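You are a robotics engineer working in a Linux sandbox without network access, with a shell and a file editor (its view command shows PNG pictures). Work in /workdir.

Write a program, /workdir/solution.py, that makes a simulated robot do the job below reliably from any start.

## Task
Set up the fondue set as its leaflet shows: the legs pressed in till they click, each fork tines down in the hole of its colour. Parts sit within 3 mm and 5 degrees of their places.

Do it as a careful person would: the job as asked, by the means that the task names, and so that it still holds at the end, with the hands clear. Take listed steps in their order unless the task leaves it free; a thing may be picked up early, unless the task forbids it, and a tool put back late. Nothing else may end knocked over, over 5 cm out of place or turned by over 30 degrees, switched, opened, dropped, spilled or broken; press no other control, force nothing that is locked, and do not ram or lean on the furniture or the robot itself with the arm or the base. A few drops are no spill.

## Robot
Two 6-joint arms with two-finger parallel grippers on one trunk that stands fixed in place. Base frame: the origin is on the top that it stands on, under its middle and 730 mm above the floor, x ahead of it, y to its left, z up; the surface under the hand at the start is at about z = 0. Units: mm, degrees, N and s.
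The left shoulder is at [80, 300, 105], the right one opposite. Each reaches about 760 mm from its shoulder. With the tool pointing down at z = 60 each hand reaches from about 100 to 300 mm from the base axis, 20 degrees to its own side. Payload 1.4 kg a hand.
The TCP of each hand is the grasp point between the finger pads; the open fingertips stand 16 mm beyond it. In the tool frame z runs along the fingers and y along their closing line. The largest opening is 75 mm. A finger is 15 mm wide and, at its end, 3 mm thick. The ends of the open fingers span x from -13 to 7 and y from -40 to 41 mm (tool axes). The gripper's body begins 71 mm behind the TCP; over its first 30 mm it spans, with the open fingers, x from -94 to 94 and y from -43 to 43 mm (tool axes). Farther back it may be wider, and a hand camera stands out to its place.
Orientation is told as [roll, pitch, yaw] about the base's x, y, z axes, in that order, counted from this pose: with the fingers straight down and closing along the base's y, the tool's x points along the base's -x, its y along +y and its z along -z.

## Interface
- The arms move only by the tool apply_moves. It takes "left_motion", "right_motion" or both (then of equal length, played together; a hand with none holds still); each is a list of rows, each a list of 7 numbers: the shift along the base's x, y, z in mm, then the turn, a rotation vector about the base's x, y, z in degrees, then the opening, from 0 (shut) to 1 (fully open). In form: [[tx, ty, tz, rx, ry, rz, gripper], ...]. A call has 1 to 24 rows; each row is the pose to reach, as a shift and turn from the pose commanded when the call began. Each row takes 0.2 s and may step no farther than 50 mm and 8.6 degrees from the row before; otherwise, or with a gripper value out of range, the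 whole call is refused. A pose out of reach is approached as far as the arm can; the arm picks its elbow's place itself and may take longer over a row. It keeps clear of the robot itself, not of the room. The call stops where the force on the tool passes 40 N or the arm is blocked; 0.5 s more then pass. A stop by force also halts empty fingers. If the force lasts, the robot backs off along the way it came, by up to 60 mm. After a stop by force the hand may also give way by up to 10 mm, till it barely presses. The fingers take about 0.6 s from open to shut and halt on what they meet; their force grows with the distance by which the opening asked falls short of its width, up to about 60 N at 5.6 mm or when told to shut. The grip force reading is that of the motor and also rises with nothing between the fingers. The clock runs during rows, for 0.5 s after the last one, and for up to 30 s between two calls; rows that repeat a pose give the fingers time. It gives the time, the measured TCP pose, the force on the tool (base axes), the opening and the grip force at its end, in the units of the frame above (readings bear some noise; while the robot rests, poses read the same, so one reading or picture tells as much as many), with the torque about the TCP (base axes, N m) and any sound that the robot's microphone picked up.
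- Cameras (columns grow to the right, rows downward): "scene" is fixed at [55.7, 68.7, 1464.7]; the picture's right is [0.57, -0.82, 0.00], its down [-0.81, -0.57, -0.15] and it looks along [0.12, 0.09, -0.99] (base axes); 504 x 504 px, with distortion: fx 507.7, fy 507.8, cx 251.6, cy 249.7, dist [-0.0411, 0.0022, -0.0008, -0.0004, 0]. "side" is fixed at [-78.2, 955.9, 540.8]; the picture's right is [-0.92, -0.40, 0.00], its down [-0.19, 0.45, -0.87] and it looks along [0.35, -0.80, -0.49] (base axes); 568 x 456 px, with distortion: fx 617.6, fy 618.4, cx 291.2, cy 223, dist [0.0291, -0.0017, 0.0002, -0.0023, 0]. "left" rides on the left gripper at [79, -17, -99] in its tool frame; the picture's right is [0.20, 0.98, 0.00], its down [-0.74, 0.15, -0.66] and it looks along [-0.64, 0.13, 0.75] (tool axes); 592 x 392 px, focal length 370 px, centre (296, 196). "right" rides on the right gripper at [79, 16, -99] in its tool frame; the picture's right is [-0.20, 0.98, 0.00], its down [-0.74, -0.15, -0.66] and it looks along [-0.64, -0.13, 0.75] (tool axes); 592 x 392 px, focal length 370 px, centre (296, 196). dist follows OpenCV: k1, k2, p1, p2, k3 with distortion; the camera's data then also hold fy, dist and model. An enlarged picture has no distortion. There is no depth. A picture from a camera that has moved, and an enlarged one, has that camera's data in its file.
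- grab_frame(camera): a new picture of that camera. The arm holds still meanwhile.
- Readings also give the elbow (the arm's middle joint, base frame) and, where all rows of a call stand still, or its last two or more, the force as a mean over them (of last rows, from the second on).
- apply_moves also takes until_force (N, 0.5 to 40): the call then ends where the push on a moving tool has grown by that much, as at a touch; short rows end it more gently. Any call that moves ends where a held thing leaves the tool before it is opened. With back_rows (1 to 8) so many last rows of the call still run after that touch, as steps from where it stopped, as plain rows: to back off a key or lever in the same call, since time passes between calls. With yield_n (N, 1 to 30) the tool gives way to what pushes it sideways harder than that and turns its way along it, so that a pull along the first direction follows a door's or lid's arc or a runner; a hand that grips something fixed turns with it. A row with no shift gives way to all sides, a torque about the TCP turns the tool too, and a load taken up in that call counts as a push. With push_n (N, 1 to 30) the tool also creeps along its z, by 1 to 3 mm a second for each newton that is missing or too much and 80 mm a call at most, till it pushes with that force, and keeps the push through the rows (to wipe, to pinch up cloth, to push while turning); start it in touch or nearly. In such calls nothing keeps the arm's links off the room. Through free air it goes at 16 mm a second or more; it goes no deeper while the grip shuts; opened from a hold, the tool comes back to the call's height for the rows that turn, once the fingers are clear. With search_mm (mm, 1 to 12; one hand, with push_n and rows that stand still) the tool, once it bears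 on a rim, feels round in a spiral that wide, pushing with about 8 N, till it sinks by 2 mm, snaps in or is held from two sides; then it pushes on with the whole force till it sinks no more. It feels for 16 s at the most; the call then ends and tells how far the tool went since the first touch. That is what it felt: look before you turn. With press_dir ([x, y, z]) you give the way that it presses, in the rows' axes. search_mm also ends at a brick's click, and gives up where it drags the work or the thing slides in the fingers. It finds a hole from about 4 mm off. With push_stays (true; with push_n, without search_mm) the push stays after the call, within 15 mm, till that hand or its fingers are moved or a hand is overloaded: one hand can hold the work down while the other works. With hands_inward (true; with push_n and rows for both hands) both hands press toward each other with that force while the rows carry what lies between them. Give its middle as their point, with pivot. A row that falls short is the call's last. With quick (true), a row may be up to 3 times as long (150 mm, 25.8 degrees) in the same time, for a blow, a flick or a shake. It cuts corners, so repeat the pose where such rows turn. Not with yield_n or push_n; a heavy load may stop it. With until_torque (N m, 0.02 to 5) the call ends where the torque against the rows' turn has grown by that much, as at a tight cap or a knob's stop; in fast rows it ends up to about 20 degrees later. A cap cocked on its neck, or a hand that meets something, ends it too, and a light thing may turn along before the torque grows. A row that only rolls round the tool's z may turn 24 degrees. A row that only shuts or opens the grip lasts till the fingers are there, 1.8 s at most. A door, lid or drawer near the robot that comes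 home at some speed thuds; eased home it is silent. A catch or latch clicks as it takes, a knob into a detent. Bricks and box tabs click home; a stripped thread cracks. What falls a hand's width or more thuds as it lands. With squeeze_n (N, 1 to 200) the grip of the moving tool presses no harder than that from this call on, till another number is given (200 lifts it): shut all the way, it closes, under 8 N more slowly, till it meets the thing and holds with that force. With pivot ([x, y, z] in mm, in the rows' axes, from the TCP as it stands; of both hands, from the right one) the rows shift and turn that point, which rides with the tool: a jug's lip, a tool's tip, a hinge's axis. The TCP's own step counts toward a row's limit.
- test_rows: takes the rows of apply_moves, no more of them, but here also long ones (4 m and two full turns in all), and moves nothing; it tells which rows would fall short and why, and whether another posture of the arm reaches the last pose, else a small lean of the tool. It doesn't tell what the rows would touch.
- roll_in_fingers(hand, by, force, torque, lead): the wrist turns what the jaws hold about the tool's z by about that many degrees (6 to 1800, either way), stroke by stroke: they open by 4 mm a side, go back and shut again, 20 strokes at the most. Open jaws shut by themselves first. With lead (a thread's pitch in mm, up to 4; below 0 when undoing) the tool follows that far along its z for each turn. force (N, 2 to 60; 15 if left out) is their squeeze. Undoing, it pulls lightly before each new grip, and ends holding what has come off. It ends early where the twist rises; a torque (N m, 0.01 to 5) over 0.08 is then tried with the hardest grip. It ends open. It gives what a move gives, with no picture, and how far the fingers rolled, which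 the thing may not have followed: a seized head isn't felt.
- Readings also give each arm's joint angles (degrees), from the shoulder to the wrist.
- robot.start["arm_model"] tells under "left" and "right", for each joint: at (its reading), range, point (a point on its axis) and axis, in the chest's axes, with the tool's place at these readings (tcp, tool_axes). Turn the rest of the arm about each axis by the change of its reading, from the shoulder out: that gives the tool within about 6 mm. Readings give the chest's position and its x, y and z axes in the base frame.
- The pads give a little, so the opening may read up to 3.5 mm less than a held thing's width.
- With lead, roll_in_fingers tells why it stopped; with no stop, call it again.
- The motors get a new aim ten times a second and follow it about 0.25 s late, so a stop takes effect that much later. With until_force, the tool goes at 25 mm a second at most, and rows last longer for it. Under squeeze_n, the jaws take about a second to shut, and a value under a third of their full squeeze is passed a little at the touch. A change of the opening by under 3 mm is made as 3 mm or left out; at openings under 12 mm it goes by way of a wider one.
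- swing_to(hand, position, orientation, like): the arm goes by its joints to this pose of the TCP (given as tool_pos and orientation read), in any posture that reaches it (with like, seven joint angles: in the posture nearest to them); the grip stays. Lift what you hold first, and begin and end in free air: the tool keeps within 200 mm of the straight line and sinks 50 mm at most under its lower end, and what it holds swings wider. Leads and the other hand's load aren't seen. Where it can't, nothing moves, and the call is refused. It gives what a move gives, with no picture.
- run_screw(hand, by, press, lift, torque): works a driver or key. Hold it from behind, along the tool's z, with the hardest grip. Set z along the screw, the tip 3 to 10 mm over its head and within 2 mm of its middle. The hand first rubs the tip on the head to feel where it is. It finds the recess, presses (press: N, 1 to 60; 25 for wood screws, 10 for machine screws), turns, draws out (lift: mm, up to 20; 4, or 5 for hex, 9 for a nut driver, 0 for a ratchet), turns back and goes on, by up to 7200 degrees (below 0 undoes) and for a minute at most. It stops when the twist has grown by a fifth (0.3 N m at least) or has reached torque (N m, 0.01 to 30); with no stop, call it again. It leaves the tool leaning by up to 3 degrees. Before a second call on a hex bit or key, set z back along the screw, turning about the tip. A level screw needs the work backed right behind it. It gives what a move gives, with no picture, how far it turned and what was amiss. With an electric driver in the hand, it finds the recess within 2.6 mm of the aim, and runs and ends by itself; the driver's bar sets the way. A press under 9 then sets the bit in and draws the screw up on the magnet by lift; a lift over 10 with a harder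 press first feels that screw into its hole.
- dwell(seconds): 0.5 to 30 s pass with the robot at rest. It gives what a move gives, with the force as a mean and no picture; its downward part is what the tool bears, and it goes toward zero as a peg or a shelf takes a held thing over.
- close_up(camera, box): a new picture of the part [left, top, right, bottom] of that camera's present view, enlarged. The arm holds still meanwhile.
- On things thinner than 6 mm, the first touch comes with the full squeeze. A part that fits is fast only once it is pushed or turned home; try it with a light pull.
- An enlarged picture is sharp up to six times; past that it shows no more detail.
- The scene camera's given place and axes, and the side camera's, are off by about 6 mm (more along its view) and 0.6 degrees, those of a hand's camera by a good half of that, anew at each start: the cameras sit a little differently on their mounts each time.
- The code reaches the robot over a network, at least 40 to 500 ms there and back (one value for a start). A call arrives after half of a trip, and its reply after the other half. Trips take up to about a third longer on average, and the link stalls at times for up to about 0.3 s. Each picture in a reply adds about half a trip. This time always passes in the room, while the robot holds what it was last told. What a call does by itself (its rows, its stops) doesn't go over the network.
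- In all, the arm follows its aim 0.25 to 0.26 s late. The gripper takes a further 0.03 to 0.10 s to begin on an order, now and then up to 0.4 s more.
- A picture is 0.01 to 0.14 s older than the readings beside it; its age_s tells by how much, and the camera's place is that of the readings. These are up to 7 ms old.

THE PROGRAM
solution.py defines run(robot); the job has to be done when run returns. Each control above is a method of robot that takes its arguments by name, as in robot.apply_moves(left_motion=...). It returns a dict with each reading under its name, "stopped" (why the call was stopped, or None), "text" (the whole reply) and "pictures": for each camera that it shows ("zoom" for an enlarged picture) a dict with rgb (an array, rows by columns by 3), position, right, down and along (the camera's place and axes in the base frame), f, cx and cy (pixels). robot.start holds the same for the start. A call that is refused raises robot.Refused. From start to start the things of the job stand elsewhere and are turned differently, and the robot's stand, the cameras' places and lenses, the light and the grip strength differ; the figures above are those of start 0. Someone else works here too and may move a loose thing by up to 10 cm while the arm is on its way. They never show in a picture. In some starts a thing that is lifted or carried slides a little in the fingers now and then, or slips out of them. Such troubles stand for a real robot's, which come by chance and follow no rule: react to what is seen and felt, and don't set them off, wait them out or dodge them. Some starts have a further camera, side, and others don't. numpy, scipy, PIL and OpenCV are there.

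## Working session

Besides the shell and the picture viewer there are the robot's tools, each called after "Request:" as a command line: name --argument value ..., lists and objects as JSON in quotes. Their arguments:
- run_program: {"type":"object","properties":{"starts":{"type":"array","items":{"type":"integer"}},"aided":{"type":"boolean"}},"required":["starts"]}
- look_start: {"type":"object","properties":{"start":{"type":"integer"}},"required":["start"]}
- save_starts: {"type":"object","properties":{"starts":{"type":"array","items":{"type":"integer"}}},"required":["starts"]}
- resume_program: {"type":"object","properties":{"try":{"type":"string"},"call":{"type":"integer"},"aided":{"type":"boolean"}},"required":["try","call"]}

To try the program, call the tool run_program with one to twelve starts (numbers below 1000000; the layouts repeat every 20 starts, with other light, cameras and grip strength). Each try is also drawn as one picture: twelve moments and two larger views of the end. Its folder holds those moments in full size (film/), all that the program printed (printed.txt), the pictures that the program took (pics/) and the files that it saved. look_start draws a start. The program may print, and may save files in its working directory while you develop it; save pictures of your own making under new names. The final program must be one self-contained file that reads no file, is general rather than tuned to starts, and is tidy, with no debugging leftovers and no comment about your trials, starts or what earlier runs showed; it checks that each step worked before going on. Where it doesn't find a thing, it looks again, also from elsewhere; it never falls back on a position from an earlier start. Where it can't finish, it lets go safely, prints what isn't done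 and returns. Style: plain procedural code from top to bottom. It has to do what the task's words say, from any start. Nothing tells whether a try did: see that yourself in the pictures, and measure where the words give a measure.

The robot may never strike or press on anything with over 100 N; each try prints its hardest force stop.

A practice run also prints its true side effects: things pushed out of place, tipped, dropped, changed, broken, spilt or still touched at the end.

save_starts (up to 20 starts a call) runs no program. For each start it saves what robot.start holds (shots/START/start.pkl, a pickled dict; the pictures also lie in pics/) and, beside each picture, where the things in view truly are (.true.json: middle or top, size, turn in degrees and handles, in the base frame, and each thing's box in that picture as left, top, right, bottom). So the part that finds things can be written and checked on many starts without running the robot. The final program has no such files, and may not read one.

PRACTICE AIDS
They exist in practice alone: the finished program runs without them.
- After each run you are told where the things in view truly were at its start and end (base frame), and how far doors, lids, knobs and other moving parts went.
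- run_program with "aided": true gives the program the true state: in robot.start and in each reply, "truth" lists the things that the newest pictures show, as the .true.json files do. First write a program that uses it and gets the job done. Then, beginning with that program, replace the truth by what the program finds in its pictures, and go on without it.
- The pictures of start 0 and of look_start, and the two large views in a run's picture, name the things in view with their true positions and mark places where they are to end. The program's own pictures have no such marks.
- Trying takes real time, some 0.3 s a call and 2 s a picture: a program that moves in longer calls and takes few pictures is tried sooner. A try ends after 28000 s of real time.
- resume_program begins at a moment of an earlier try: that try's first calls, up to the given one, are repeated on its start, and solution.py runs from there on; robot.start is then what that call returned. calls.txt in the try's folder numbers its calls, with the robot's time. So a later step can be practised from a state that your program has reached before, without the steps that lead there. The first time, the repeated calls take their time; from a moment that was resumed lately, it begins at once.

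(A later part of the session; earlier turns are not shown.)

```bash
cd /workdir && wc -l src/*.py && cat src/a_core.py src/b_vision.py
```

```text
  277 src/a_core.py
  240 src/b_vision.py
  138 src/c_parts.py
  179 src/d_plan.py
  236 src/e_look.py
  175 src/f_find.py
  238 src/g_steps.py
  100 src/h_job.py
   45 src/z_dev.py
 1628 total
from functools import partial

import cv2
import numpy as np
from scipy.ndimage import map_coordinates
from scipy.optimize import least_squares
from scipy.spatial.transform import Rotation

# ------------------------------------------------------------------ geometry

DOWN = np.diag([-1.0, 1.0, -1.0, 1.0])
UP = np.array([0.0, 0.0, 1.0])


class Failed(Exception):
    """A step did not work; the message says why."""


def frame(place=(0, 0, 0), turn=(0, 0, 0)):
    """Pose(s) from a place and a rotation vector in degrees."""
    place, turn = np.broadcast_arrays(np.asarray(place, float), np.asarray(turn, float))
    pose = np.tile(np.eye(4), place.shape[:-1] + (1, 1))
    pose[..., :3, :3] = Rotation.from_rotvec(turn.reshape(-1, 3) * np.pi / 180).as_matrix().reshape(turn.shape + (3,))
    pose[..., :3, 3] = place
    return pose


def about(axis, degrees):
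    """Rotation(s) about the x, y or z axis."""
    return frame(turn=np.multiply.outer(degrees, np.eye(3)['xyz'.index(axis)]))


def tilt(yaw, pitch=0, roll=0):
    """The tool pointing down, leant forward by `pitch` and turned by `yaw`."""
    return about('z', yaw) @ about('y', -np.asarray(pitch)) @ about('x', roll) @ DOWN


def nudge(six):
    return frame(six[..., :3], six[..., 3:])


def six_of(pose):
    turn = Rotation.from_matrix(pose[..., :3, :3]).as_rotvec(degrees=True)
    return np.concatenate([pose[..., :3, 3], turn], -1)


def inverse(pose):
    return np.linalg.inv(pose)


def carry(pose, points):
    """Points moved by a pose, or by each of several poses."""
    return np.asarray(points, float) @ np.swapaxes(pose[..., :3, :3], -1, -2) + pose[..., None, :3, 3]


def raised(pose, height):
    return frame([0, 0, height]) @ pose


def length(vectors):
    return np.linalg.norm(vectors, axis=-1)


def unit(vectors):
    return vectors / (length(vectors)[..., None] + 1e-12)


def heading(vector):
    return np.degrees(np.arctan2(vector[1], vector[0]))


def angle(a, b):
    return np.degrees(np.arccos(np.clip((unit(a) * unit(b)).sum(-1), -1, 1)))


def swung(pose, axis, direction):
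    """The pose turned the shortest way, about its origin, till one of its axes has that direction."""
    turn = unit(np.cross(pose[:3, axis], direction)) * angle(pose[:3, axis], direction)
    return frame(pose[:3, 3], turn) @ frame(-pose[:3, 3]) @ pose


def circle(radius, z=0.0, count=16):
    a = np.linspace(0, 2 * np.pi, count, endpoint=False)
    return np.stack([radius * np.cos(a), radius * np.sin(a), np.full(count, float(z))], 1)


def grid(*axes):
    return np.stack(np.meshgrid(*axes, indexing='ij'), -1).reshape(-1, len(axes)).astype(float)


# ------------------------------------------------------------------ the arm's model

JOINTS = [0, 1, 3, 4, 5, 6]
# What is calibrated, with its expected size: joint zeros, the arm's mount, the camera's mount.
FIT_SPREAD = np.array([2, 1, 1, 4, 4, 4, 12, 12, 8, 0.6, 0.6, 0.01, 3, 3, 5, 0.3, 0.3, 0.3])


def read_tool(reply, hand):
    turn = Rotation.from_euler('xyz', reply[hand + '_orientation'], degrees=True).as_rotvec(degrees=True)
    return frame(reply[hand + '_tool_pos'], turn) @ DOWN


def read_camera(picture):
    axes = np.array([picture['right'], picture['down'], picture['along']]).T
    return frame(picture['position'], Rotation.from_matrix(axes).as_rotvec(degrees=True))


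def describe_arm(robot, hand):
    """Link lengths, limits and present state of one arm."""
    model = robot.start['arm_model'][hand]
    chest = np.array(robot.start['chest position'])
    points, axes = np.array(model['point'])[JOINTS] + chest, np.array(model['axis'])[JOINTS]
    angles = np.array(model['at'])[JOINTS]
    wrist = points[5] + axes[5] * (axes[5] @ (points[4] - points[5]))
    forearm = points[3] - points[2]
    tool = read_tool(robot.start, hand)
    camera = inverse(tool) @ read_camera(robot.start['pictures'][hand])
    camera[:3, 3] = [79, 16.4 * np.sign(camera[1, 3]), -100.3]
    crank, limits = angle(forearm, UP) - angles[1] - angles[2], np.array(model['range'], float)[JOINTS]
    limits[2, 0] = max(limits[2, 0], 6 - crank)
    return {
        'robot': robot, 'hand': hand, 'sign': np.sign(axes[0, 2]),
        'foot': np.array([*points[0, :2], 0]), 'shoulder': (length((points[1] - points[0])[:2]), points[1, 2]),
        'links': (length(points[2] - points[1]), length(forearm), length(wrist - points[3])),
        'crank': crank, 'limits': limits, 'wrist': np.array(model['tool_axes']) @ (wrist - chest - model['tcp']),
        'camera': camera, 'fit': np.zeros(len(FIT_SPREAD)),
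        'command': tool, 'reading': tool, 'reply': robot.start, 'opening': 75.0, 'holds': None, 'held': None,
        'seen': None, 'lifted': tool, 'slid': False, 'lost': False, 'clicked': False}


def link_points(arm, q):
    """Shoulder, elbow and the two wrist joints for joint angles q."""
    azimuth = np.radians(arm['sign'] * q[..., 0])
    slopes = np.radians([q[..., 1], q[..., 1] + q[..., 2] + arm['crank'], q[..., 1:4].sum(-1)])
    radius, z = (np.full(azimuth.shape, v) for v in arm['shoulder'])
    points = []
    for link, slope in zip((0, *arm['links']), (0, *slopes)):
        radius, z = radius + link * np.sin(slope), z + link * np.cos(slope)
        points.append(arm['foot'] + np.stack([radius * np.cos(azimuth), radius * np.sin(azimuth), z], -1))
    return np.stack(points, -2)


def forward(arm, q):
    sign = arm['sign']
    return (frame(link_points(arm, q)[..., 3, :]) @ about('z', sign * q[..., 0]) @ about('y', q[..., 1:4].sum(-1) - 180)
            @ about('x', sign * (90 - q[..., 4])) @ about('z', -sign * q[..., 5]) @ DOWN @ frame(-arm['wrist']))


def backward(arm, tool):
    """Joint angles for tool pose(s); the elbow's angle is out of range where it can't reach."""
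    upper, fore, short = arm['links']
    wrist = carry(tool, [arm['wrist']])[..., 0, :] - arm['foot']
    azimuth = np.degrees(np.arctan2(wrist[..., 1], wrist[..., 0]))
    rest = (about('z', -azimuth) @ tool @ DOWN)[..., :3, :3]
    pitch = np.arctan2(rest[..., 0, 2], rest[..., 2, 2])
    swing = np.degrees(np.arcsin(np.clip(rest[..., 1, 2], -1, 1)))
    roll = np.degrees(np.arctan2(rest[..., 1, 0], rest[..., 1, 1]))
    out = length(wrist[..., :2]) + short * np.sin(pitch) - arm['shoulder'][0]
    high = wrist[..., 2] + short * np.cos(pitch) - arm['shoulder'][1]
    cosine = (out ** 2 + high ** 2 - upper ** 2 - fore ** 2) / (2 * upper * fore)
    bend = np.arccos(np.clip(cosine, -1, 1))
    lean = np.degrees(np.arctan2(out, high) - np.arctan2(fore * np.sin(bend), upper + fore * np.cos(bend)))
    elbow = np.degrees(bend) - arm['crank']
    sign = arm['sign']
    return np.stack([sign * azimuth, lean, elbow, np.degrees(pitch) + 180 - lean - elbow,
                     90 + sign * swing, -sign * roll], -1)


def mount(arm, fit):
    return frame(arm['foot']) @ nudge(fit[6:12]) @ frame(-arm['foot'])


def true_tool(arm, q, fit=None):
    """Where the tool truly is when the motors read q."""
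    fit = arm['fit'] if fit is None else fit
    return mount(arm, fit) @ forward(arm, q + fit[:6])


def hand_camera(arm, fit=None):
    """The hand camera's true pose in the tool's frame."""
    return arm['camera'] @ nudge((arm['fit'] if fit is None else fit)[12:])


def motor_angles(arm, tool):
    return backward(arm, inverse(mount(arm, arm['fit'])) @ tool) - arm['fit'][:6]


def joint_room(arm, q):
    """Degrees left to the nearest joint limit."""
    return np.minimum(q - arm['limits'][:, 0], arm['limits'][:, 1] - q).min(-1)


def angles_now(arm):
    return backward(arm, arm['reading'])


def tool_now(arm):
    return true_tool(arm, angles_now(arm))


def width_now(arm):
    return arm['reply'][arm['hand'] + '_width']


def tool_aim(arm):
    return true_tool(arm, backward(arm, arm['command']))


# ------------------------------------------------------------------ moving

def play(arm, angles):
    """Send the arm through these motor angles, one a row."""
    hand, poses = arm['hand'], forward(arm, np.array(angles))
    for first in range(0, len(poses), 24):
        part = poses[first:first + 24]
        turns = six_of(part @ inverse(arm['command']))[:, 3:]
        rows = np.c_[part[:, :3, 3] - arm['command'][:3, 3], turns, np.full(len(part), arm['opening'] / 75)]
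        try:
            reply = arm['robot'].apply_moves(**{hand + '_motion': rows.tolist()})
        except arm['robot'].Refused as why:
            raise Failed(f'a move was refused ({why})')
        arm.update(reply=reply, reading=read_tool(reply, hand), command=part[-1])
        note('play', hand, len(part), reply['clock'], 'at', tool_now(arm)[:3, 3], 'lag', arm['reading'][:3, 3] - part[-1][:3, 3], 'F', reply[hand + '_contact_force'], 'w', reply[hand + '_width'], reply[hand + '_grasp_force'], extra(reply))  # dbg
        arm['clicked'] |= any(word in str(reply.get('heard')) for word in ('snap', 'click'))
        stopped = reply['stopped'] or 'out of reach' in reply['text']
        if stopped:
            arm['command'] = arm['reading']
        if arm['holds'] and arm['opening'] == 0 and width_now(arm) < PARTS[arm['holds']]['width'] * 0.4:
            name, arm['holds'], arm['lost'] = arm['holds'], None, True
            raise Failed(f'the {name} slipped out of the fingers')
        if stopped:
            raise Failed('the arm was stopped on its way')


def paced(arm, dense, speed):
    """Rows along a dense list of motor angles: about `speed` mm a row at most, easing in and out."""
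    poses = forward(arm, dense)
    steps = six_of(inverse(poses[:-1]) @ poses[1:])
    joint_steps = np.abs(np.diff(dense, axis=0)).max(1)
    cost = np.max([length(steps[:, :3]) / speed, length(steps[:, 3:]) / 6.5, joint_steps / 9], 0)
    cost = np.r_[0, np.cumsum(cost + 1e-9)]
    count = int(cost[-1] * 1.15) + 2
    rate = np.minimum(np.minimum(np.arange(1, count + 1), np.arange(count, 0, -1)) / 2, 1)
    marks = np.cumsum(rate) / rate.sum() * cost[-1]
    return np.stack([np.interp(marks, cost, joint) for joint in dense.T], 1)


def straight(start, end, count=24):
    """Poses along a straight line."""
    share = np.linspace(0, 1, count)[:, None]
    return start @ nudge(share * six_of(inverse(start) @ end))


def glide(arm, tool, speed):
    """Move the tool along a straight line."""
    dense = motor_angles(arm, straight(tool_aim(arm), tool))
    if joint_room(arm, dense[1:]).min() < min(0.3, joint_room(arm, dense[0]) - 0.1):
        raise Failed('a straight move is out of reach')
    play(arm, paced(arm, dense, speed))


def above(arm, tool, most):
    """The tool pose raised by `most`, or by as much of that as the arm can reach."""
    poses = frame(np.outer(np.linspace(0, most, 13), UP)) @ tool
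    return poses[np.flatnonzero(joint_room(arm, motor_angles(arm, poses)) > 0.6).max(initial=0)]


def rebase(arm):
    """In free air: count most of the gap between command and reading as lasting, so that the next move makes up for it."""
    gap = six_of(inverse(arm['command']) @ arm['reading'])
    arm['command'] = arm['command'] @ nudge(gap * (1 - 0.4 / max(length(gap[:3]), 1)))


def set_opening(arm, opening):
    arm['opening'] = float(opening)
    play(arm, [backward(arm, arm['command'])] * 2)
    return width_now(arm)


# ------------------------------------------------------------------ pictures

def make_view(picture, pose, fingers=()):
    """A picture with its camera's true pose; `fingers` are convex sets of points that hide a part of it."""
    view = {'rgb': cv2.GaussianBlur(picture['rgb'].astype(np.float32), (0, 0), 0.7), 'pose': pose, 'slopes': {},
            'f': np.array([picture['f'], picture.get('fy', picture['f'])]), 'solids': [],
            'centre': np.array([picture['cx'], picture['cy']]), 'dist': picture.get('dist'),
            'clear': np.zeros(picture['rgb'].shape[:2], np.uint8)}
    view['clear'][3:-3, 3:-3] = 1
    for points in fingers:
        local = carry(inverse(pose), points)
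        pixels = np.clip(to_pixels(view, local[local[:, 2] > 5]), -20000, 20000)
        cv2.fillConvexPoly(view['clear'], cv2.convexHull(pixels.astype(np.int32)), 0)
    return view


def to_pixels(view, local):
    flat = local[..., :2] / np.maximum(local[..., 2:], 1)
    if view['dist'] is not None:
        k1, k2, p1, p2, k3 = view['dist']
        x, y, r2 = flat[..., 0], flat[..., 1], np.minimum((flat ** 2).sum(-1), 2)
        flat = flat * (1 + k1 * r2 + k2 * r2 ** 2 + k3 * r2 ** 3)[..., None] + np.stack(
            [2 * p1 * x * y + p2 * (r2 + 2 * x * x), p1 * (r2 + 2 * y * y) + 2 * p2 * x * y], -1)
    return view['centre'] + view['f'] * flat


def project(view, points, pose=np.eye(4)):
    return to_pixels(view, carry(inverse(view['pose']) @ pose, points))


def pick_pixels(image, pixels):
    x = np.clip(np.rint(pixels[..., 0]), 0, image.shape[1] - 1).astype(int)
    y = np.clip(np.rint(pixels[..., 1]), 0, image.shape[0] - 1).astype(int)
    return image[y, x]


def pixels_per_mm(view, place):
    return view['f'][0] / max(length(place - view['pose'][:3, 3]), 1)


# An outline is a table with a row for each edge point: place, tangent, outward direction, and the
# colour by which its inside exceeds its outside (ANY: just some change of colour).
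ANY, LIGHT, DARK = np.zeros(3), np.ones(3) / 3 ** 0.5, -np.ones(3) / 3 ** 0.5
BLUE, GREEN, YELLOW, RED = unit(np.array([[-1, -0.2, 0.7], [-1, 0.3, -0.3], [0.4, 0.3, -1], [0.3, -1, -0.7]]))


def round_edge(radius, z, tint, count=40, at=(0, 0), inward=False):
    out = circle(1, 0, count)
    return np.c_[out * radius + [*at, z], np.cross(UP, out), -out if inward else out, np.tile(tint, (count, 1))]


def straight_edge(a, b, out, tint, count=12):
    a, b = np.array(a, float), np.array(b, float)
    return np.c_[np.linspace(a, b, count), np.tile([*unit(b - a), *out, *tint], (count, 1))]


def rounded_edge(a, b, out, radius, eye, tint, count):
    """One side of the silhouette of a rounded bar from a to b."""
    a, b = np.array(a, float), np.array(b, float)
    normal = unit(np.cross(b - a, eye - (a + b) / 2))
    normal *= np.sign(normal @ out)
    return straight_edge(a + normal * radius, b + normal * radius, normal, tint, count)


def half(edge, eye, near):
    """The part of a round edge that faces the eye, or that faces away."""
    facing = (edge[:, 6:9] * unit((eye - edge[:, :3]) * [1, 1, 0])).sum(1)
    return edge[facing > 0.1] if near else edge[facing < -0.1]


def can_edge(radius, low, high, eye, tint, counts=(40, 4), ends=(-1, 1)):
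    """The silhouette of a cylinder round the z axis: its two sides and the arcs of its ends."""
    if length(eye[:2]) < radius * 1.5:
        return round_edge(radius, high if eye[2] > high else low, tint, counts[0])
    spread = np.degrees(np.arccos(radius / length(eye[:2])))
    rows = [straight_edge(out * radius + UP * (low + 2.5), out * radius + UP * (high - 2.5), out, tint, counts[1])
            for out in about('z', heading(eye) + np.array([spread, -spread]))[:, :3, 0]]
    for end in ends:
        z = high if end > 0 else low
        rows.append(half(round_edge(radius, z, tint, counts[0]), eye, (eye[2] - z) * end < 0))
        rows[-1][:, 8] = end
    return np.vstack(rows)


def in_sight(solids, eyes, points, slack=-0.8):
    """Whether nothing solid lies between the points and the eyes."""
    rays = eyes - points
    steps = np.minimum(np.cumsum(np.linspace(1.5, 6, 70)), length(rays)[..., None] - 25)
    return gaps_to(solids, points[..., None, :] + unit(rays)[..., None, :] * steps[..., None], 10.0).min(-1) > slack


def visible_edges(view, thing, pose):
    eye = view['pose'][:3, 3]
    edges = thing['shape'](carry(inverse(pose), [eye])[0])
    return edges[in_sight(view['solids'] + put_at(pose, thing['solids']), eye, carry(pose, edges[:, :3]))]


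def drawn(view, edges, poses):
    """An outline's pixels, tangents and outward normals in a view."""
    pixels = project(view, edges[:, :3], poses)
    along, out = (project(view, edges[:, :3] + 0.1 * edges[:, k:k + 3], poses) - pixels for k in (3, 6))
    along = unit(along)
    normals = along[..., ::-1] * [1, -1]
    return pixels, along, normals * np.where((normals * out).sum(-1) < 0, -1, 1)[..., None]


def edge_slopes(view, blur):
    """The picture's edges; those that an earlier picture from the same place also shows count little."""
    if blur not in view['slopes']:
        soft = cv2.GaussianBlur(np.log(view['rgb'] + 25), (0, 0), blur)
        slopes = -np.stack(np.gradient(soft, axis=(1, 0)), -1) * (blur + 0.7)
        size = partial(np.linalg.norm, axis=(2, 3), keepdims=True)
        slopes /= size(slopes) + 0.035
        if 'earlier' in view:
            slopes *= np.clip(size(slopes - edge_slopes(view['earlier'], blur)) / (size(slopes) + 0.1) * 1.5, 0.4, 1)
        view['slopes'][blur] = slopes
    return view['slopes'][blur]


def best_match(view, edges, poses, step):
    """How well an outline matches the picture's edges (0 to 1) at each of some poses about `step` mm apart."""
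    blur = max(round(1.2 * step * pixels_per_mm(view, poses[:, :3, 3].mean(0))) / 2, 0.5)
    plain, scores = length(edges[:, 9:]) == 0, []
    for part in np.array_split(poses, len(poses) // 1000 + 1):
        pixels, along, normals = drawn(view, edges, part)
        slopes = pick_pixels(edge_slopes(view, blur), pixels)
        across, lengthwise = (slopes[..., 0] * v[..., :1] + slopes[..., 1] * v[..., 1:] for v in (normals, along))
        fits = np.where(plain, length(across), (across * edges[:, 9:]).sum(-1) * 1.2) - length(lengthwise)
        seen = pick_pixels(view['clear'], pixels)
        scores.append(((np.maximum(fits, -0.2) * seen).sum(1), seen.sum(1)))
    sums, counts = np.concatenate(scores, 1)
    return sums / np.maximum(counts, max(0.8 * np.percentile(counts, 75), 20))


def search_pose(views, thing, guess, spread, axes):
    """The best matching pose within `spread` (mm and degrees in `axes`) of a guess, found from coarse to fine."""
    random, spread, rest = np.random.default_rng(0), np.array(spread, float), inverse(axes) @ guess
    step = max(spread[:3].max() / 5, 1.2)
    sixes = random.uniform(-1, 1, (2500, 6)) * spread
    sixes[0], pose = 0, guess
    for share in (0.3, 0.18, 0.1, 0.05, 0):
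        poses = axes @ nudge(sixes) @ rest
        scores = np.mean([best_match(view, visible_edges(view, thing, pose), poses, step) for view in views], 0)
        best, pose = sixes[np.argsort(-scores)[:25]], poses[scores.argmax()]
        sixes = np.clip(np.tile(best, (24, 1)) + random.normal(0, share, (600, 6)) * spread, -spread, spread)
        sixes[:25], step = best, max(step * 0.65, 0.7)
    return pose, scores.max()


def nearest_edges(view, edges, pixels, normals, reach):
    """For each outline point the offset to the best edge along its normal, and whether there is one."""
    steps = np.arange(-reach - 1.5, reach + 1.51, 0.5)
    spots = pixels[:, None] + normals[:, None] * steps[:, None]
    colours = np.stack([map_coordinates(view['rgb'][..., c], [spots[..., 1], spots[..., 0]], order=1, mode='nearest')
                        for c in range(3)], -1)
    change, tints = colours[:, :-2] - colours[:, 2:], edges[:, None, 9:]
    strength = np.where(length(tints) == 0, length(change), (change * tints).sum(-1))
    before, here, after, steps = strength[:, :-2], strength[:, 1:-1], strength[:, 2:], steps[2:-2]
    peaks = (here >= before) & (here > after) & (here > 4)
    best = np.argmax(peaks * np.sqrt(np.abs(here)) * np.exp(-(steps / reach) ** 2), 1)
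    before, here, after, found = (v[np.arange(len(edges)), best] for v in (before, here, after, peaks))
    return steps[best] + 0.25 * np.clip((before - after) / (before - 2 * here + after - 1e-9), -1, 1), found


def fit_outline(views, thing, guess, spread, reach=3.0, axes=None, start=None):
    """Fit a thing's outline to the edges in some views.

    `spread` is how far the pose may be from `guess` (mm and degrees in `axes`, else in its own), `reach`
    how far off the outline may be at `start` (mm). Returns the pose, the share of visible points that
    lie on an edge, and how well the pictures fix each of the six numbers, as an information matrix."""
    spread, axes = np.maximum(np.array(spread, float), 1e-3), guess if axes is None else axes
    rest = inverse(axes) @ guess
    six = np.zeros(6) if start is None else six_of(inverse(axes) @ start @ inverse(rest))
    trials = np.vstack([np.zeros(6), np.eye(6) * 0.02])
    outlines = [visible_edges(view, thing, axes @ nudge(six) @ rest) for view in views]
    for share in (1, 0.7, 0.5, 0.35, 0.25, 0.18, 0.1):
        rows, gaps, scales, visible, pose = [], [], [], 0, axes @ nudge(six) @ rest
        for view, edges in zip(views, outlines):
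            pixels, _, normals = drawn(view, edges, pose)
            seen = pick_pixels(view['clear'], pixels) > 0
            edges, pixels, normals, visible = edges[seen], pixels[seen], normals[seen], visible + seen.sum()
            scale = pixels_per_mm(view, pose[:3, 3])
            span = round(max(reach * share * scale, 1.5) * 2) / 2
            offsets, found = nearest_edges(view, edges, pixels, normals, span)
            moved = project(view, edges[found, :3], axes @ nudge(six + trials) @ rest)
            rows.append(((moved[1:] - moved[0]) * normals[found]).sum(-1).T / 0.02)
            gaps.append(offsets[found])
            scales.append(np.full(found.sum(), max(span / 4, 0.12 * scale)))
        scales = np.concatenate(scales)
        rows, gaps, step = np.vstack(rows) / scales[:, None], np.concatenate(gaps) / scales, np.zeros(6)
        for width in (3, 2, 1.5, 1, 1, 1):
            weights = 0.3 / (1 + ((gaps - rows @ step) / width) ** 2) ** 2
            information = rows.T @ (rows * weights[:, None])
            step = np.linalg.solve(information + np.diag(spread ** -2), rows.T @ (weights * gaps) - six / spread ** 2)
        six = six + step
    quality = (np.abs(gaps - rows @ step) < 1.7).sum() / max(visible, 25)
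    pose = axes @ nudge(six) @ rest
    mark('fit', [(v.get('id'), drawn(v, e, pose)[0], pick_pixels(v['clear'], drawn(v, e, pose)[0]), drawn(v, e, guess)[0], getattr(thing['shape'], '__name__', 'fork_shape'), quality, v['pose'], pose) for v, e in zip(views, outlines)])  # dbg
    return pose, quality, information


def outline_length(view, thing, pose):
    """A measure of how many pixels of a thing's outline lie on edges."""
    edges = visible_edges(view, thing, pose)
    pixels, _, normals = drawn(view, edges, pose)
    offsets, found = nearest_edges(view, edges, pixels, normals, 2)
    stretch = length(project(view, edges[:, :3] + edges[:, 3:6], pose) - pixels)
    return (stretch * found * pick_pixels(view['clear'], pixels) / (1 + offsets ** 2)).sum() + 1


def take_picture(robot, camera, box=None):
    if box is None:
        return robot.grab_frame(camera=camera)['pictures'][camera]
    return robot.close_up(camera=camera, box=[int(v) for v in box])['pictures']['zoom']


def zoom_box(robot, camera, pose, points):
    """The part of a camera's picture that holds these points, or None if that is nearly all of it."""
    picture = robot.start['pictures'][camera]
    size = np.array(picture['rgb'].shape[1::-1])
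    pixels = np.clip(project(make_view(picture, pose), points), 0, size)
    share = max((np.ptp(pixels, axis=0) / size).max(), 1 / 6)
    if share > 0.85:
        return None
    corner = np.clip((pixels.min(0) + pixels.max(0) - share * size) / 2, 0, size * (1 - share))
    return [*corner, *(corner + share * size)]


def hand_view(arm, points=None):
    """A picture from the hand's camera, enlarged round `points` if they are given."""
    robot, hand = arm['robot'], arm['hand']
    box = None if points is None else zoom_box(robot, hand, tool_now(arm) @ hand_camera(arm), points)
    picture = take_picture(robot, hand, box)
    arm['reading'] = read_camera(picture) @ inverse(arm['camera'])
    tool = tool_now(arm)
    view = make_view(picture, tool @ hand_camera(arm), [carry(tool, part) for part in hand_hulls(width_now(arm))])
    view['id'] = DEV['n']  # dbg
    return dict(view, hand=hand, tool=tool, angles=angles_now(arm))
```

```bash
cd /workdir && cat src/c_parts.py src/d_plan.py
```

```text
# ------------------------------------------------------------------ the set's parts
# Each part's frame has its origin in the middle of its foot and z up, as it stands in the finished set.
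# The base's frame has its origin on the table, under the middle of the burner's seat.

BOARD_TOP = 10.0
SOCKETS = circle(58, 41.3, 3)
HOLES = {'red': 54, 'yellow': 18, 'green': -18, 'blue': -54}
HOLE_ROW, BLOCK_TOP, HOLE_DEPTH, HOLE_PLAY = -117.0, 80.0, 48.0, 2.4
TINTS = {'red': RED, 'yellow': YELLOW, 'green': GREEN, 'blue': BLUE}
FINGERTIP = np.array([1.5, 0, 16])


def solid(low, high, radius=0.0, half=(0, 0), at=(0, 0), hollow=-1e4, lean=0):
    """An upright cylinder, tube or box."""
    return frame([*at, 0], [0, lean, 0]), np.array(half, float), radius, hollow, low, high


def base_shape(eye):
    return np.vstack([round_edge(31.67, 34.4, LIGHT, 50)] + [round_edge(12.63, 41.3, LIGHT, 24, s[:2]) for s in SOCKETS]
                     + [round_edge(12.33, BLOCK_TOP, TINTS[c], 24, (x, HOLE_ROW)) for c, x in HOLES.items()])


def cup_shape(eye):
    rim = [half(round_edge(26, 27.5, LIGHT), eye, True), round_edge(23.5, 27.8, LIGHT, inward=True)]
    return np.vstack([can_edge(26, 1.2, 27.5, eye, ANY, (40, 6))] + (rim if angle(eye - UP * 28, UP) < 75 else []))


def tin_shape(eye):
    top = [round_edge(18.4, 30, BLUE)]
    return np.vstack([can_edge(21.2, 1.4, 29.6, eye, ANY, (40, 6))] + (top if angle(eye - UP * 30, UP) < 75 else []))


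def lid_shape(eye):
    dots = [round_edge(3.4, 16.8, LIGHT, 8, spot[:2]) for spot in circle(20, 0, 8)]
    return np.vstack([can_edge(29.6, 0.8, 15.6, eye, ANY), round_edge(8.05, 28.3, LIGHT, 16), *dots])


def leg_shape(eye):
    return np.vstack([can_edge(7.95, 0, 81, eye, DARK, (20, 20)), can_edge(3.3, 82, 92.7, eye, DARK, (12, 3), [1])])


def ring_shape(eye):
    return np.vstack([round_edge(54.1, 12, ANY, 60), round_edge(43.85, 12, ANY, 60), half(round_edge(54.1, 0, ANY, 40), eye, True)])


def pot_shape(eye):
    rim = round_edge(59.8, 62.3, RED, 80)
    handles = [rounded_edge([x * 10.7, y * 62, 51.4], [x * 10.7, y * 72.5, 51.4], [x, 0, 0], 5.75, eye, RED, 7)
               for x in (-1, 1) for y in (-1, 1)]
    handles += [rounded_edge([-10, y * 72.75, 51.4], [10, y * 72.75, 51.4], [0, y, 0], 5.75, eye, RED, 7) for y in (-1, 1)]
    return np.vstack([round_edge(55.1, 62.5, RED, 80, inward=True), half(rim[np.abs(rim[:, 0]) > 20], eye, False), *handles])


def fork_shape(eye, tint):
    """The sides of the shaft, and the sides and ends of the handle, whose edges are rounded by 3 mm."""
    corners, sight = grid([-2, 2], [-3.2, 3.2], [0]), unit(eye * [1, 1, 0])
    across, rows = np.cross(UP, sight), []
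    for out in (across, -across):
        side = corners[np.argmax(corners @ out)] + out * 3
        rows += [straight_edge(side + UP * 118, side + UP * 173, out, tint, 16),
                 straight_edge(out * 2 + UP * 26, out * 2 + UP * 105, out, ANY, 12)]
    for z, out in ((114.7, -UP), (175, UP)):
        ray = unit(eye - UP * z)
        end = UP * z - sight * (corners @ sight).max() * np.sign(ray @ out) + unit(out - ray * (ray @ out)) * 3
        rows.append(straight_edge(end - across * 2.5, end + across * 2.5, out, tint, 5))
    return np.vstack(rows)


def grasps(tip, pitches, yaws=(0,), cost=0.0):
    """Tool poses in a part's frame with the fingertips at `tip`, turned about its axis, each with a cost."""
    return [(about('z', yaw) @ frame(tip) @ tilt(0, pitch) @ frame(-FINGERTIP), cost + abs(pitch - pitches[0]) / 100)
            for yaw in yaws for pitch in pitches]


def side_grasps(height, beyond, pitches):
    """Grasps for a part that has fallen over, with the fingertips `beyond` its axis."""
    return [grasp for pitch in pitches for sign in (1, -1) for grasp in grasps([sign * beyond, 0, height], [sign * pitch], cost=1.5)]


ROUND, TWO_WAYS = about('z', np.arange(0, 360, 10)), about('z', [0, 180])
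LEANS = (5, 10, 15, 20, 25, 30, 0, -5, -10, -15, -20)
# width: across the grip; opening: to get round it; rise: straight up from where it lies; entry: straight down into its place;
# middle: the height on its axis about which it is looked for; rests: the ways it can lie, as lean and the middle's height;
# stand: how far its stand raises it; let_go: how far over its place it is let go; match: the least that shows it is there;
# within: how many mm and degrees it may be seen from its place; flip: where its foot is if a lying one is mistaken end for end.
KINDS = {
    'cup': dict(shape=cup_shape, solids=[solid(0, 28, 26, hollow=23.5), solid(0, 3.5, 25)], spins=ROUND,
                grasps=grasps([0, 0, 11], LEANS) + side_grasps(14, 6, (40, 50, 130, 140)),
                width=52, opening=70, rise=45, entry=8, middle=18, rests=[(0, 18), (90, 26), (180, 10)], match=0.45,
                flip=28),
    'tin': dict(shape=tin_shape, solids=[solid(0, 30, 21.2)], spins=ROUND,
                grasps=grasps([0, 0, 22], LEANS) + grasps([0, 0, 26.5], (0, 5), cost=1) + side_grasps(15, 6, (40, 50, 130, 140)),
                width=43, opening=60, rise=45, entry=20, middle=20, rests=[(0, 20), (90, 21.5), (180, 10)], let_go=3.5,
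                match=0.5, flip=30),
    'lid': dict(shape=lid_shape, solids=[solid(0, 16, 29.6), solid(15, 29, 8)], spins=ROUND, grasps=grasps([0, 0, 19], LEANS),
                width=16, opening=34, rise=45, entry=14, middle=15, rests=[(0, 15)], yaws=(0, 15, 30), match=0.52),
    'leg': dict(shape=leg_shape, solids=[solid(0, 81.5, 8), solid(81, 94, 3.3)], spins=ROUND,
                grasps=grasps([0, 0, 58], LEANS) + side_grasps(60, 4, (50, 60, 70, 90)),
                width=16, opening=34, rise=55, entry=14, middle=50, rests=[(0, 50), (90, 8)], stand=2, match=0.5, flip=94),
    'ring': dict(shape=ring_shape, solids=[solid(0, 12, 54, hollow=43)], spins=ROUND,
                 grasps=sum((grasps([0, y, 2 + pitch / 12], [pitch], cost=pitch / 150)
                             for y in (-48, 48) for pitch in range(10, 55, 5)), []),
                 width=12, opening=30, rise=45, entry=14, middle=12, rests=[(0, 12)], match=0.42),
    'pot': dict(shape=pot_shape, spins=TWO_WAYS,
                solids=[solid(8, 62, 59, hollow=54.5), solid(0, 10, 40), solid(7, 14, 55),
                        *(solid(47, 55, half=(15, 10), at=(0, y)) for y in (-68, 68))],
                grasps=sum((grasps([0, y, 38], (15, 20, 25, 30, 35, 10, 5, 0), (-90, -70, -55, -45, -35, 35, 45, 55, 70, 90))
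                            for y in (-56, 56)), []),
                width=6, opening=26, rise=50, entry=12, middle=60, rests=[(0, 60)], yaws=range(0, 180, 10), match=0.42,
                within=(2.7, 3.5)),
    **{f'{colour} fork': dict(
        shape=partial(fork_shape, tint=tint), solids=[solid(0, 112, 1.9), solid(112, 178, 3, half=(1.8, 3))], spins=TWO_WAYS,
        grasps=(grasps([7, 0, 140], (65, 70, 60, 55, 50, 75, 90)) + grasps([-7, 0, 144], (-90, -100, -110, -80), cost=0.2)
                + grasps([1, 0, 140], (65, 70, 60, 55, 75), cost=0.1) + grasps([-2, 0, 144], (-90, -100, -110), cost=0.2)),
        width=13, opening=28, rise=45, entry=49, middle=140, rests=[(90, 5)], stand=12, match=0.33,
        within=(4.5, 2.2), flip=290, hue=unit(tint - tint.mean()))
       for colour, tint in TINTS.items()}}

# The leaflet's steps in order: the part's kind and its place in the base's frame.
STEPS = {'cup': ('cup', [0, 0, 27.3]), 'tin': ('tin', [0, 0, 31.7]), 'lid': ('lid', [0, 0, 48.7]),
         **{f'leg {k + 1}': ('leg', [*SOCKETS[k, :2], 28]) for k in range(3)},
         'ring': ('ring', [0, 0, 110]), 'pot': ('pot', [0, 0, 115]),
         **{f'{colour} fork': (f'{colour} fork', [x, HOLE_ROW, BLOCK_TOP - HOLE_DEPTH]) for colour, x in HOLES.items()}}
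PARTS = {name: dict(KINDS[kind], kind=kind.split()[-1], goal=frame(place)) for name, (kind, place) in STEPS.items()}

BASE = dict(shape=base_shape, middle=0, yaws=range(-60, 61, 5),
            solids=[solid(0, 27, half=(80, 115), at=(4, -25)), solid(0, 34.4, 31.7),
                    solid(0, BLOCK_TOP, half=(72, 16), at=(0, HOLE_ROW)), *(solid(0, 41.3, 12.7, at=s[:2]) for s in SOCKETS)])
TABLE = solid(-50, 0, half=(2000, 2000))
BOARD_MIDDLE, BOARD_HALF = np.array([-60, -25]), np.array([163, 330])
# Round the base: its work board, the leaflet that leans behind it, room for other things beside and behind them,
# and the unknown beyond the table.
SURROUNDINGS = [solid(-50, BOARD_TOP, half=BOARD_HALF, at=BOARD_MIDDLE),
                solid(-20, 345, half=(40, 235), at=(165, -35), lean=36), solid(0, 190, half=(150, 900), at=(320, 0)),
                solid(0, 115, half=(250, 200), at=(0, 565)), solid(0, 115, half=(250, 200), at=(0, -600)),
                solid(0, 2000, half=(500, 500), at=(440, -1240)), solid(0, 2000, half=(500, 2000), at=(830, 0))]


# ------------------------------------------------------------------ keeping clear

# A finger's cross-sections: tool z, least and greatest tool x, thickness.
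FINGER = np.array([[-70, -94, 8, 27], [-55, -94, 8, 27], [-30, -35, 8, 17], [0, -13, 7, 6.5], [16, -4, 7, 3]])


def hand_hulls(width):
    """The fingers and the gripper's plate as convex sets of points in the tool's frame, a little enlarged."""
    finger = np.vstack([grid([low - 1, high + 1], [width / 2 - 0.7, width / 2 + thick + 1], [z + 0.7])
                        for z, low, high, thick in FINGER[1:]])
    return [finger, finger * [1, -1, 1], grid([-94, 22], [-70, 70], [-70, -80])]


def hand_balls(arm, opening):
    """The hand as balls in the tool's frame: x, y, z, radius."""
    balls = []
    for z in (16, 8, 0, -10, -20, -30, -42, -55, -70):
        low, high, thick = (np.interp(z, FINGER[:, 0], FINGER[:, k]) for k in (1, 2, 3))
        sides = np.outer([-1, 1], [opening / 2, opening / 2 + thick]).ravel()
        balls.append(grid(np.linspace(low, high, int((high - low) / 18) + 2), sides, [z], [0]))
    lens = arm['camera'][:3, 3]
    return np.vstack([*balls, grid([-84, -50, -20, 10], [-33, 0, 33], [-80], [11]), grid([-44], [0], [-105, -135], [35]),
                      np.linspace([*lens + [7, 0, -8], 18], [0, 0, -135, 10], 5)])


def put_at(pose, solids):
    return [(pose @ own, *rest) for own, *rest in solids]


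def surface_points(solids):
    points = []
    for pose, size, radius, _, low, high in solids:
        outline = grid(*np.outer(size + radius, [-1, 1]), [0]) if size.any() else circle(radius, 0, int(radius / 5) + 3)
        points += [carry(pose, outline + UP * z) for z in np.linspace(low, high, int((high - low) / 30) + 2)]
    return np.vstack(points)


def gaps_to(solids, points, far=110.0):
    """The distance of each point from the nearest solid, up to `far`."""
    flat = points.reshape(-1, 3).astype(np.float32)
    least = np.full(len(flat), far, np.float32)
    for pose, size, radius, hollow, low, high in solids:
        x, y, z = np.float32(pose[:3, :3].T) @ (flat - np.float32(pose[:3, 3])).T
        x, y, up = np.abs(x) - size[0], np.abs(y) - size[1], np.maximum(z - high, low - z)
        near = np.flatnonzero((np.maximum(x, y) < least + radius) & (up < least))
        x, y, up = x[near], y[near], up[near]
        out = np.hypot(np.maximum(x, 0), np.maximum(y, 0)) + np.minimum(np.maximum(x, y), 0)
        side = np.maximum(out - radius, hollow - out)
        least[near] = np.minimum(least[near], np.where(np.minimum(side, up) > 0, np.hypot(side, up), np.maximum(side, up)))
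    return least.reshape(points.shape[:-1])


def rod(a, b, radius):
    return swung(frame(a), 2, b - a), np.zeros(2), radius, -1e4, -radius / 2, length(b - a) + radius / 2


def arm_solids(arm):
    """The whole arm where it stands now."""
    tool, joints = tool_now(arm), carry(mount(arm, arm['fit']), link_points(arm, angles_now(arm)))
    hand = [solid(-170, -70, 40, at=(-44, 0)), solid(-90, -30, half=(57, width_now(arm) / 2 + 28), at=(-37, 0)),
            solid(-30, 16, half=(22, width_now(arm) / 2 + 15), at=(-13, 0)),
            solid(-140, -88, half=(55, 18), at=(50, arm['camera'][1, 3]))]
    return [rod(a, b, 42) for a, b in zip(joints, joints[1:])] + put_at(tool, hand)


def grown(solids, margin):
    return [(pose, size, radius + margin, hollow, low - margin, high + margin) for pose, size, radius, hollow, low, high in solids]


def load_solids(arm, without=None):
    return [] if arm['holds'] in (None, without) else put_at(tool_now(arm) @ arm['held'], PARTS[arm['holds']]['solids'])


def set_solids(job, without=None):
    """The base and the parts, as far as it is known where they are."""
    solids = put_at(job['base'], BASE['solids']) + job['stands']
    for name, pose in job['things'].items():
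        solids += [] if name == without else put_at(pose, PARTS[name]['solids'])
    return solids


def obstacles(job, arm, without=None):
    """Everything that this arm has to keep clear of."""
    solids = [TABLE, solid(0, 75, 48), solid(0, 900, 28)]
    for other in job['arms']:
        solids += put_at(mount(other, other['fit']) @ frame(other['foot']), [solid(0, 135, 42), solid(0, 6, half=(36, 100))])
        solids += [] if other is arm else grown(arm_solids(other), 22) + load_solids(other, without)
    return solids + put_at(job['board'], SURROUNDINGS) + set_solids(job, without)


def arm_gaps(arm, q, solids, balls):
    """For motor angles q: the gaps between the solids or the upper arm and each of the hand's balls, then the links'."""
    joints = carry(mount(arm, arm['fit']), link_points(arm, q))
    hand = carry(true_tool(arm, q), balls[:, :3])
    links = np.einsum('pj,njk->npk', [[0, 1, 0, 0], [0, .7, .3, 0], [0, .35, .65, 0], [0, 0, 1, 0], [0, 0, 0, 1]], joints)
    upper, rest = joints[:, 1:2] - joints[:, :1], hand - joints[:, :1]
    share = np.clip((rest * upper).sum(-1) / (upper ** 2).sum(-1), 0, 1)
    own = length(rest - share[..., None] * upper) - 38
    return np.c_[np.minimum(gaps_to(solids, hand), own) - balls[:, 3], gaps_to(solids, links) - 42]


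def merit(arm, tools, solids, opening, rise):
    """How well the hand can stand at each pose and up to `rise` above it: about 1 is good, under 0 impossible."""
    shape, tools = tools.shape[:-2], tools.reshape(-1, 4, 4)
    q = np.stack([motor_angles(arm, raised(tools, height)) for height in (0, rise / 3, rise)])
    value = np.minimum((joint_room(arm, q).min(0) - 1) / 5, 1)
    balls, able = hand_balls(arm, opening), np.flatnonzero(value > 0)
    wanted = np.r_[np.minimum(1.5 + length(balls[:, :3] - FINGERTIP - balls[:, :3] * [0, 1, 0]) / 10, 10), [15] * 5]
    for level in q:
        if len(able):
            room = (arm_gaps(arm, level[able], solids, balls) / wanted).min(1)
            value[able] = np.minimum(value[able], (room - 0.25) / 0.75)
            able = able[value[able] > 0]
    awkward = (np.abs(q[0, :, 5]) / 400 + np.abs(q[0, :, 4] - 90) / 400)
    return np.where(value > 0, value * (1 - awkward), -1).reshape(shape)


def route(job, arm, goal):
    """Motor angles, closely spaced, along the clearest of some ways from the present command to `goal`."""
    start, solids = backward(arm, arm['command']), obstacles(job, arm)
    balls = hand_balls(arm, max(arm['opening'], width_now(arm) * bool(arm['holds'])))
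    balls = balls[(balls[:, 3] > 0) | (np.arange(len(balls)) % 3 == 0) | (balls[:, 2] > 10)]
    if arm['holds']:
        load = carry(arm['held'], surface_points(PARTS[arm['holds']]['solids']))
        balls = np.vstack([balls, np.c_[load, np.zeros(len(load))]])
    ends = arm_gaps(arm, np.array([start, goal]), solids, balls).min(1)
    best = None
    for up, inward, early in [(0, 0, 0.3), *grid([40, 80, 130, 200], [0, 70, -50], [0.15, 0])]:
        tools = forward(arm, np.array([start + (goal - start) * early, goal - (goal - start) * early]))
        shifts = UP * up - inward * unit((tools[:, :3, 3] - arm['foot']) * [1, 1, 0])
        corners = backward(arm, frame(shifts) @ tools)
        if corners[:, 2].min() < arm['limits'][2, 0]:
            continue
        corners = np.vstack([start, np.clip(corners, arm['limits'][:, 0] + 1, arm['limits'][:, 1] - 1), goal])
        dense = np.vstack([np.linspace(a, b, count, endpoint=False)
                           for a, b, count in zip(corners, corners[1:], (9, 24, 9))] + [goal])
        way = np.r_[0, np.cumsum(length(np.diff(forward(arm, dense)[:, :3, 3], axis=0)))]
        gaps = arm_gaps(arm, dense, solids, balls).min(1)
        wanted = np.minimum(np.minimum(ends[0] + way / 3, ends[1] + (way[-1] - way) / 3), 28)
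        short = max((wanted - gaps).max(), 0)
        cost = way[-1] + 25 * short + 1e4 * (gaps < np.minimum(wanted - 2, 6)).any()
        if best is None or cost < best[0]:
            best = cost, dense
        if short < 3 and cost == best[0]:
            break
    note('route', best and best[0], 'ends', ends, 'tried', up, inward, early)  # dbg
    if best is None or best[0] > 1e4:
        raise Failed('there is no free way for the arm')
    return best[1]


def travel(job, arm, tool, speed=35.0):
    goal = motor_angles(arm, tool)
    if joint_room(arm, goal) < 0:
        raise Failed('a pose is out of reach')
    play(arm, paced(arm, route(job, arm, goal), speed))
    rebase(arm)


def folded(arm, swing):
    """Motor angles of the arm drawn in, and swung by so many degrees to its own side."""
    return np.array([swing * np.sign(arm['foot'][1]) * arm['sign'], -15, 97, 84, 90, 0])


def park(job, arm, swing):
    if np.abs(angles_now(arm) - folded(arm, swing)).max() > 3:
        play(arm, paced(arm, route(job, arm, folded(arm, swing)), 45))


def grasp_merits(job, name, pose, placing):
    """Tool poses and their merits, by spin and grasp, for taking the part at `pose` or for leaving it there."""
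    arm, part = job['arms'][0], PARTS[name]
    tools = pose @ part['spins'][:, None] @ np.array([tool for tool, _ in part['grasps']])
    solids = obstacles(job, arm, name)
    if placing:
        return tools, merit(arm, tools, solids, part['width'] + 8, part['entry'] + 20)
    return tools, merit(arm, tools, solids + put_at(pose, part['solids']), part['opening'], part['rise'])
```

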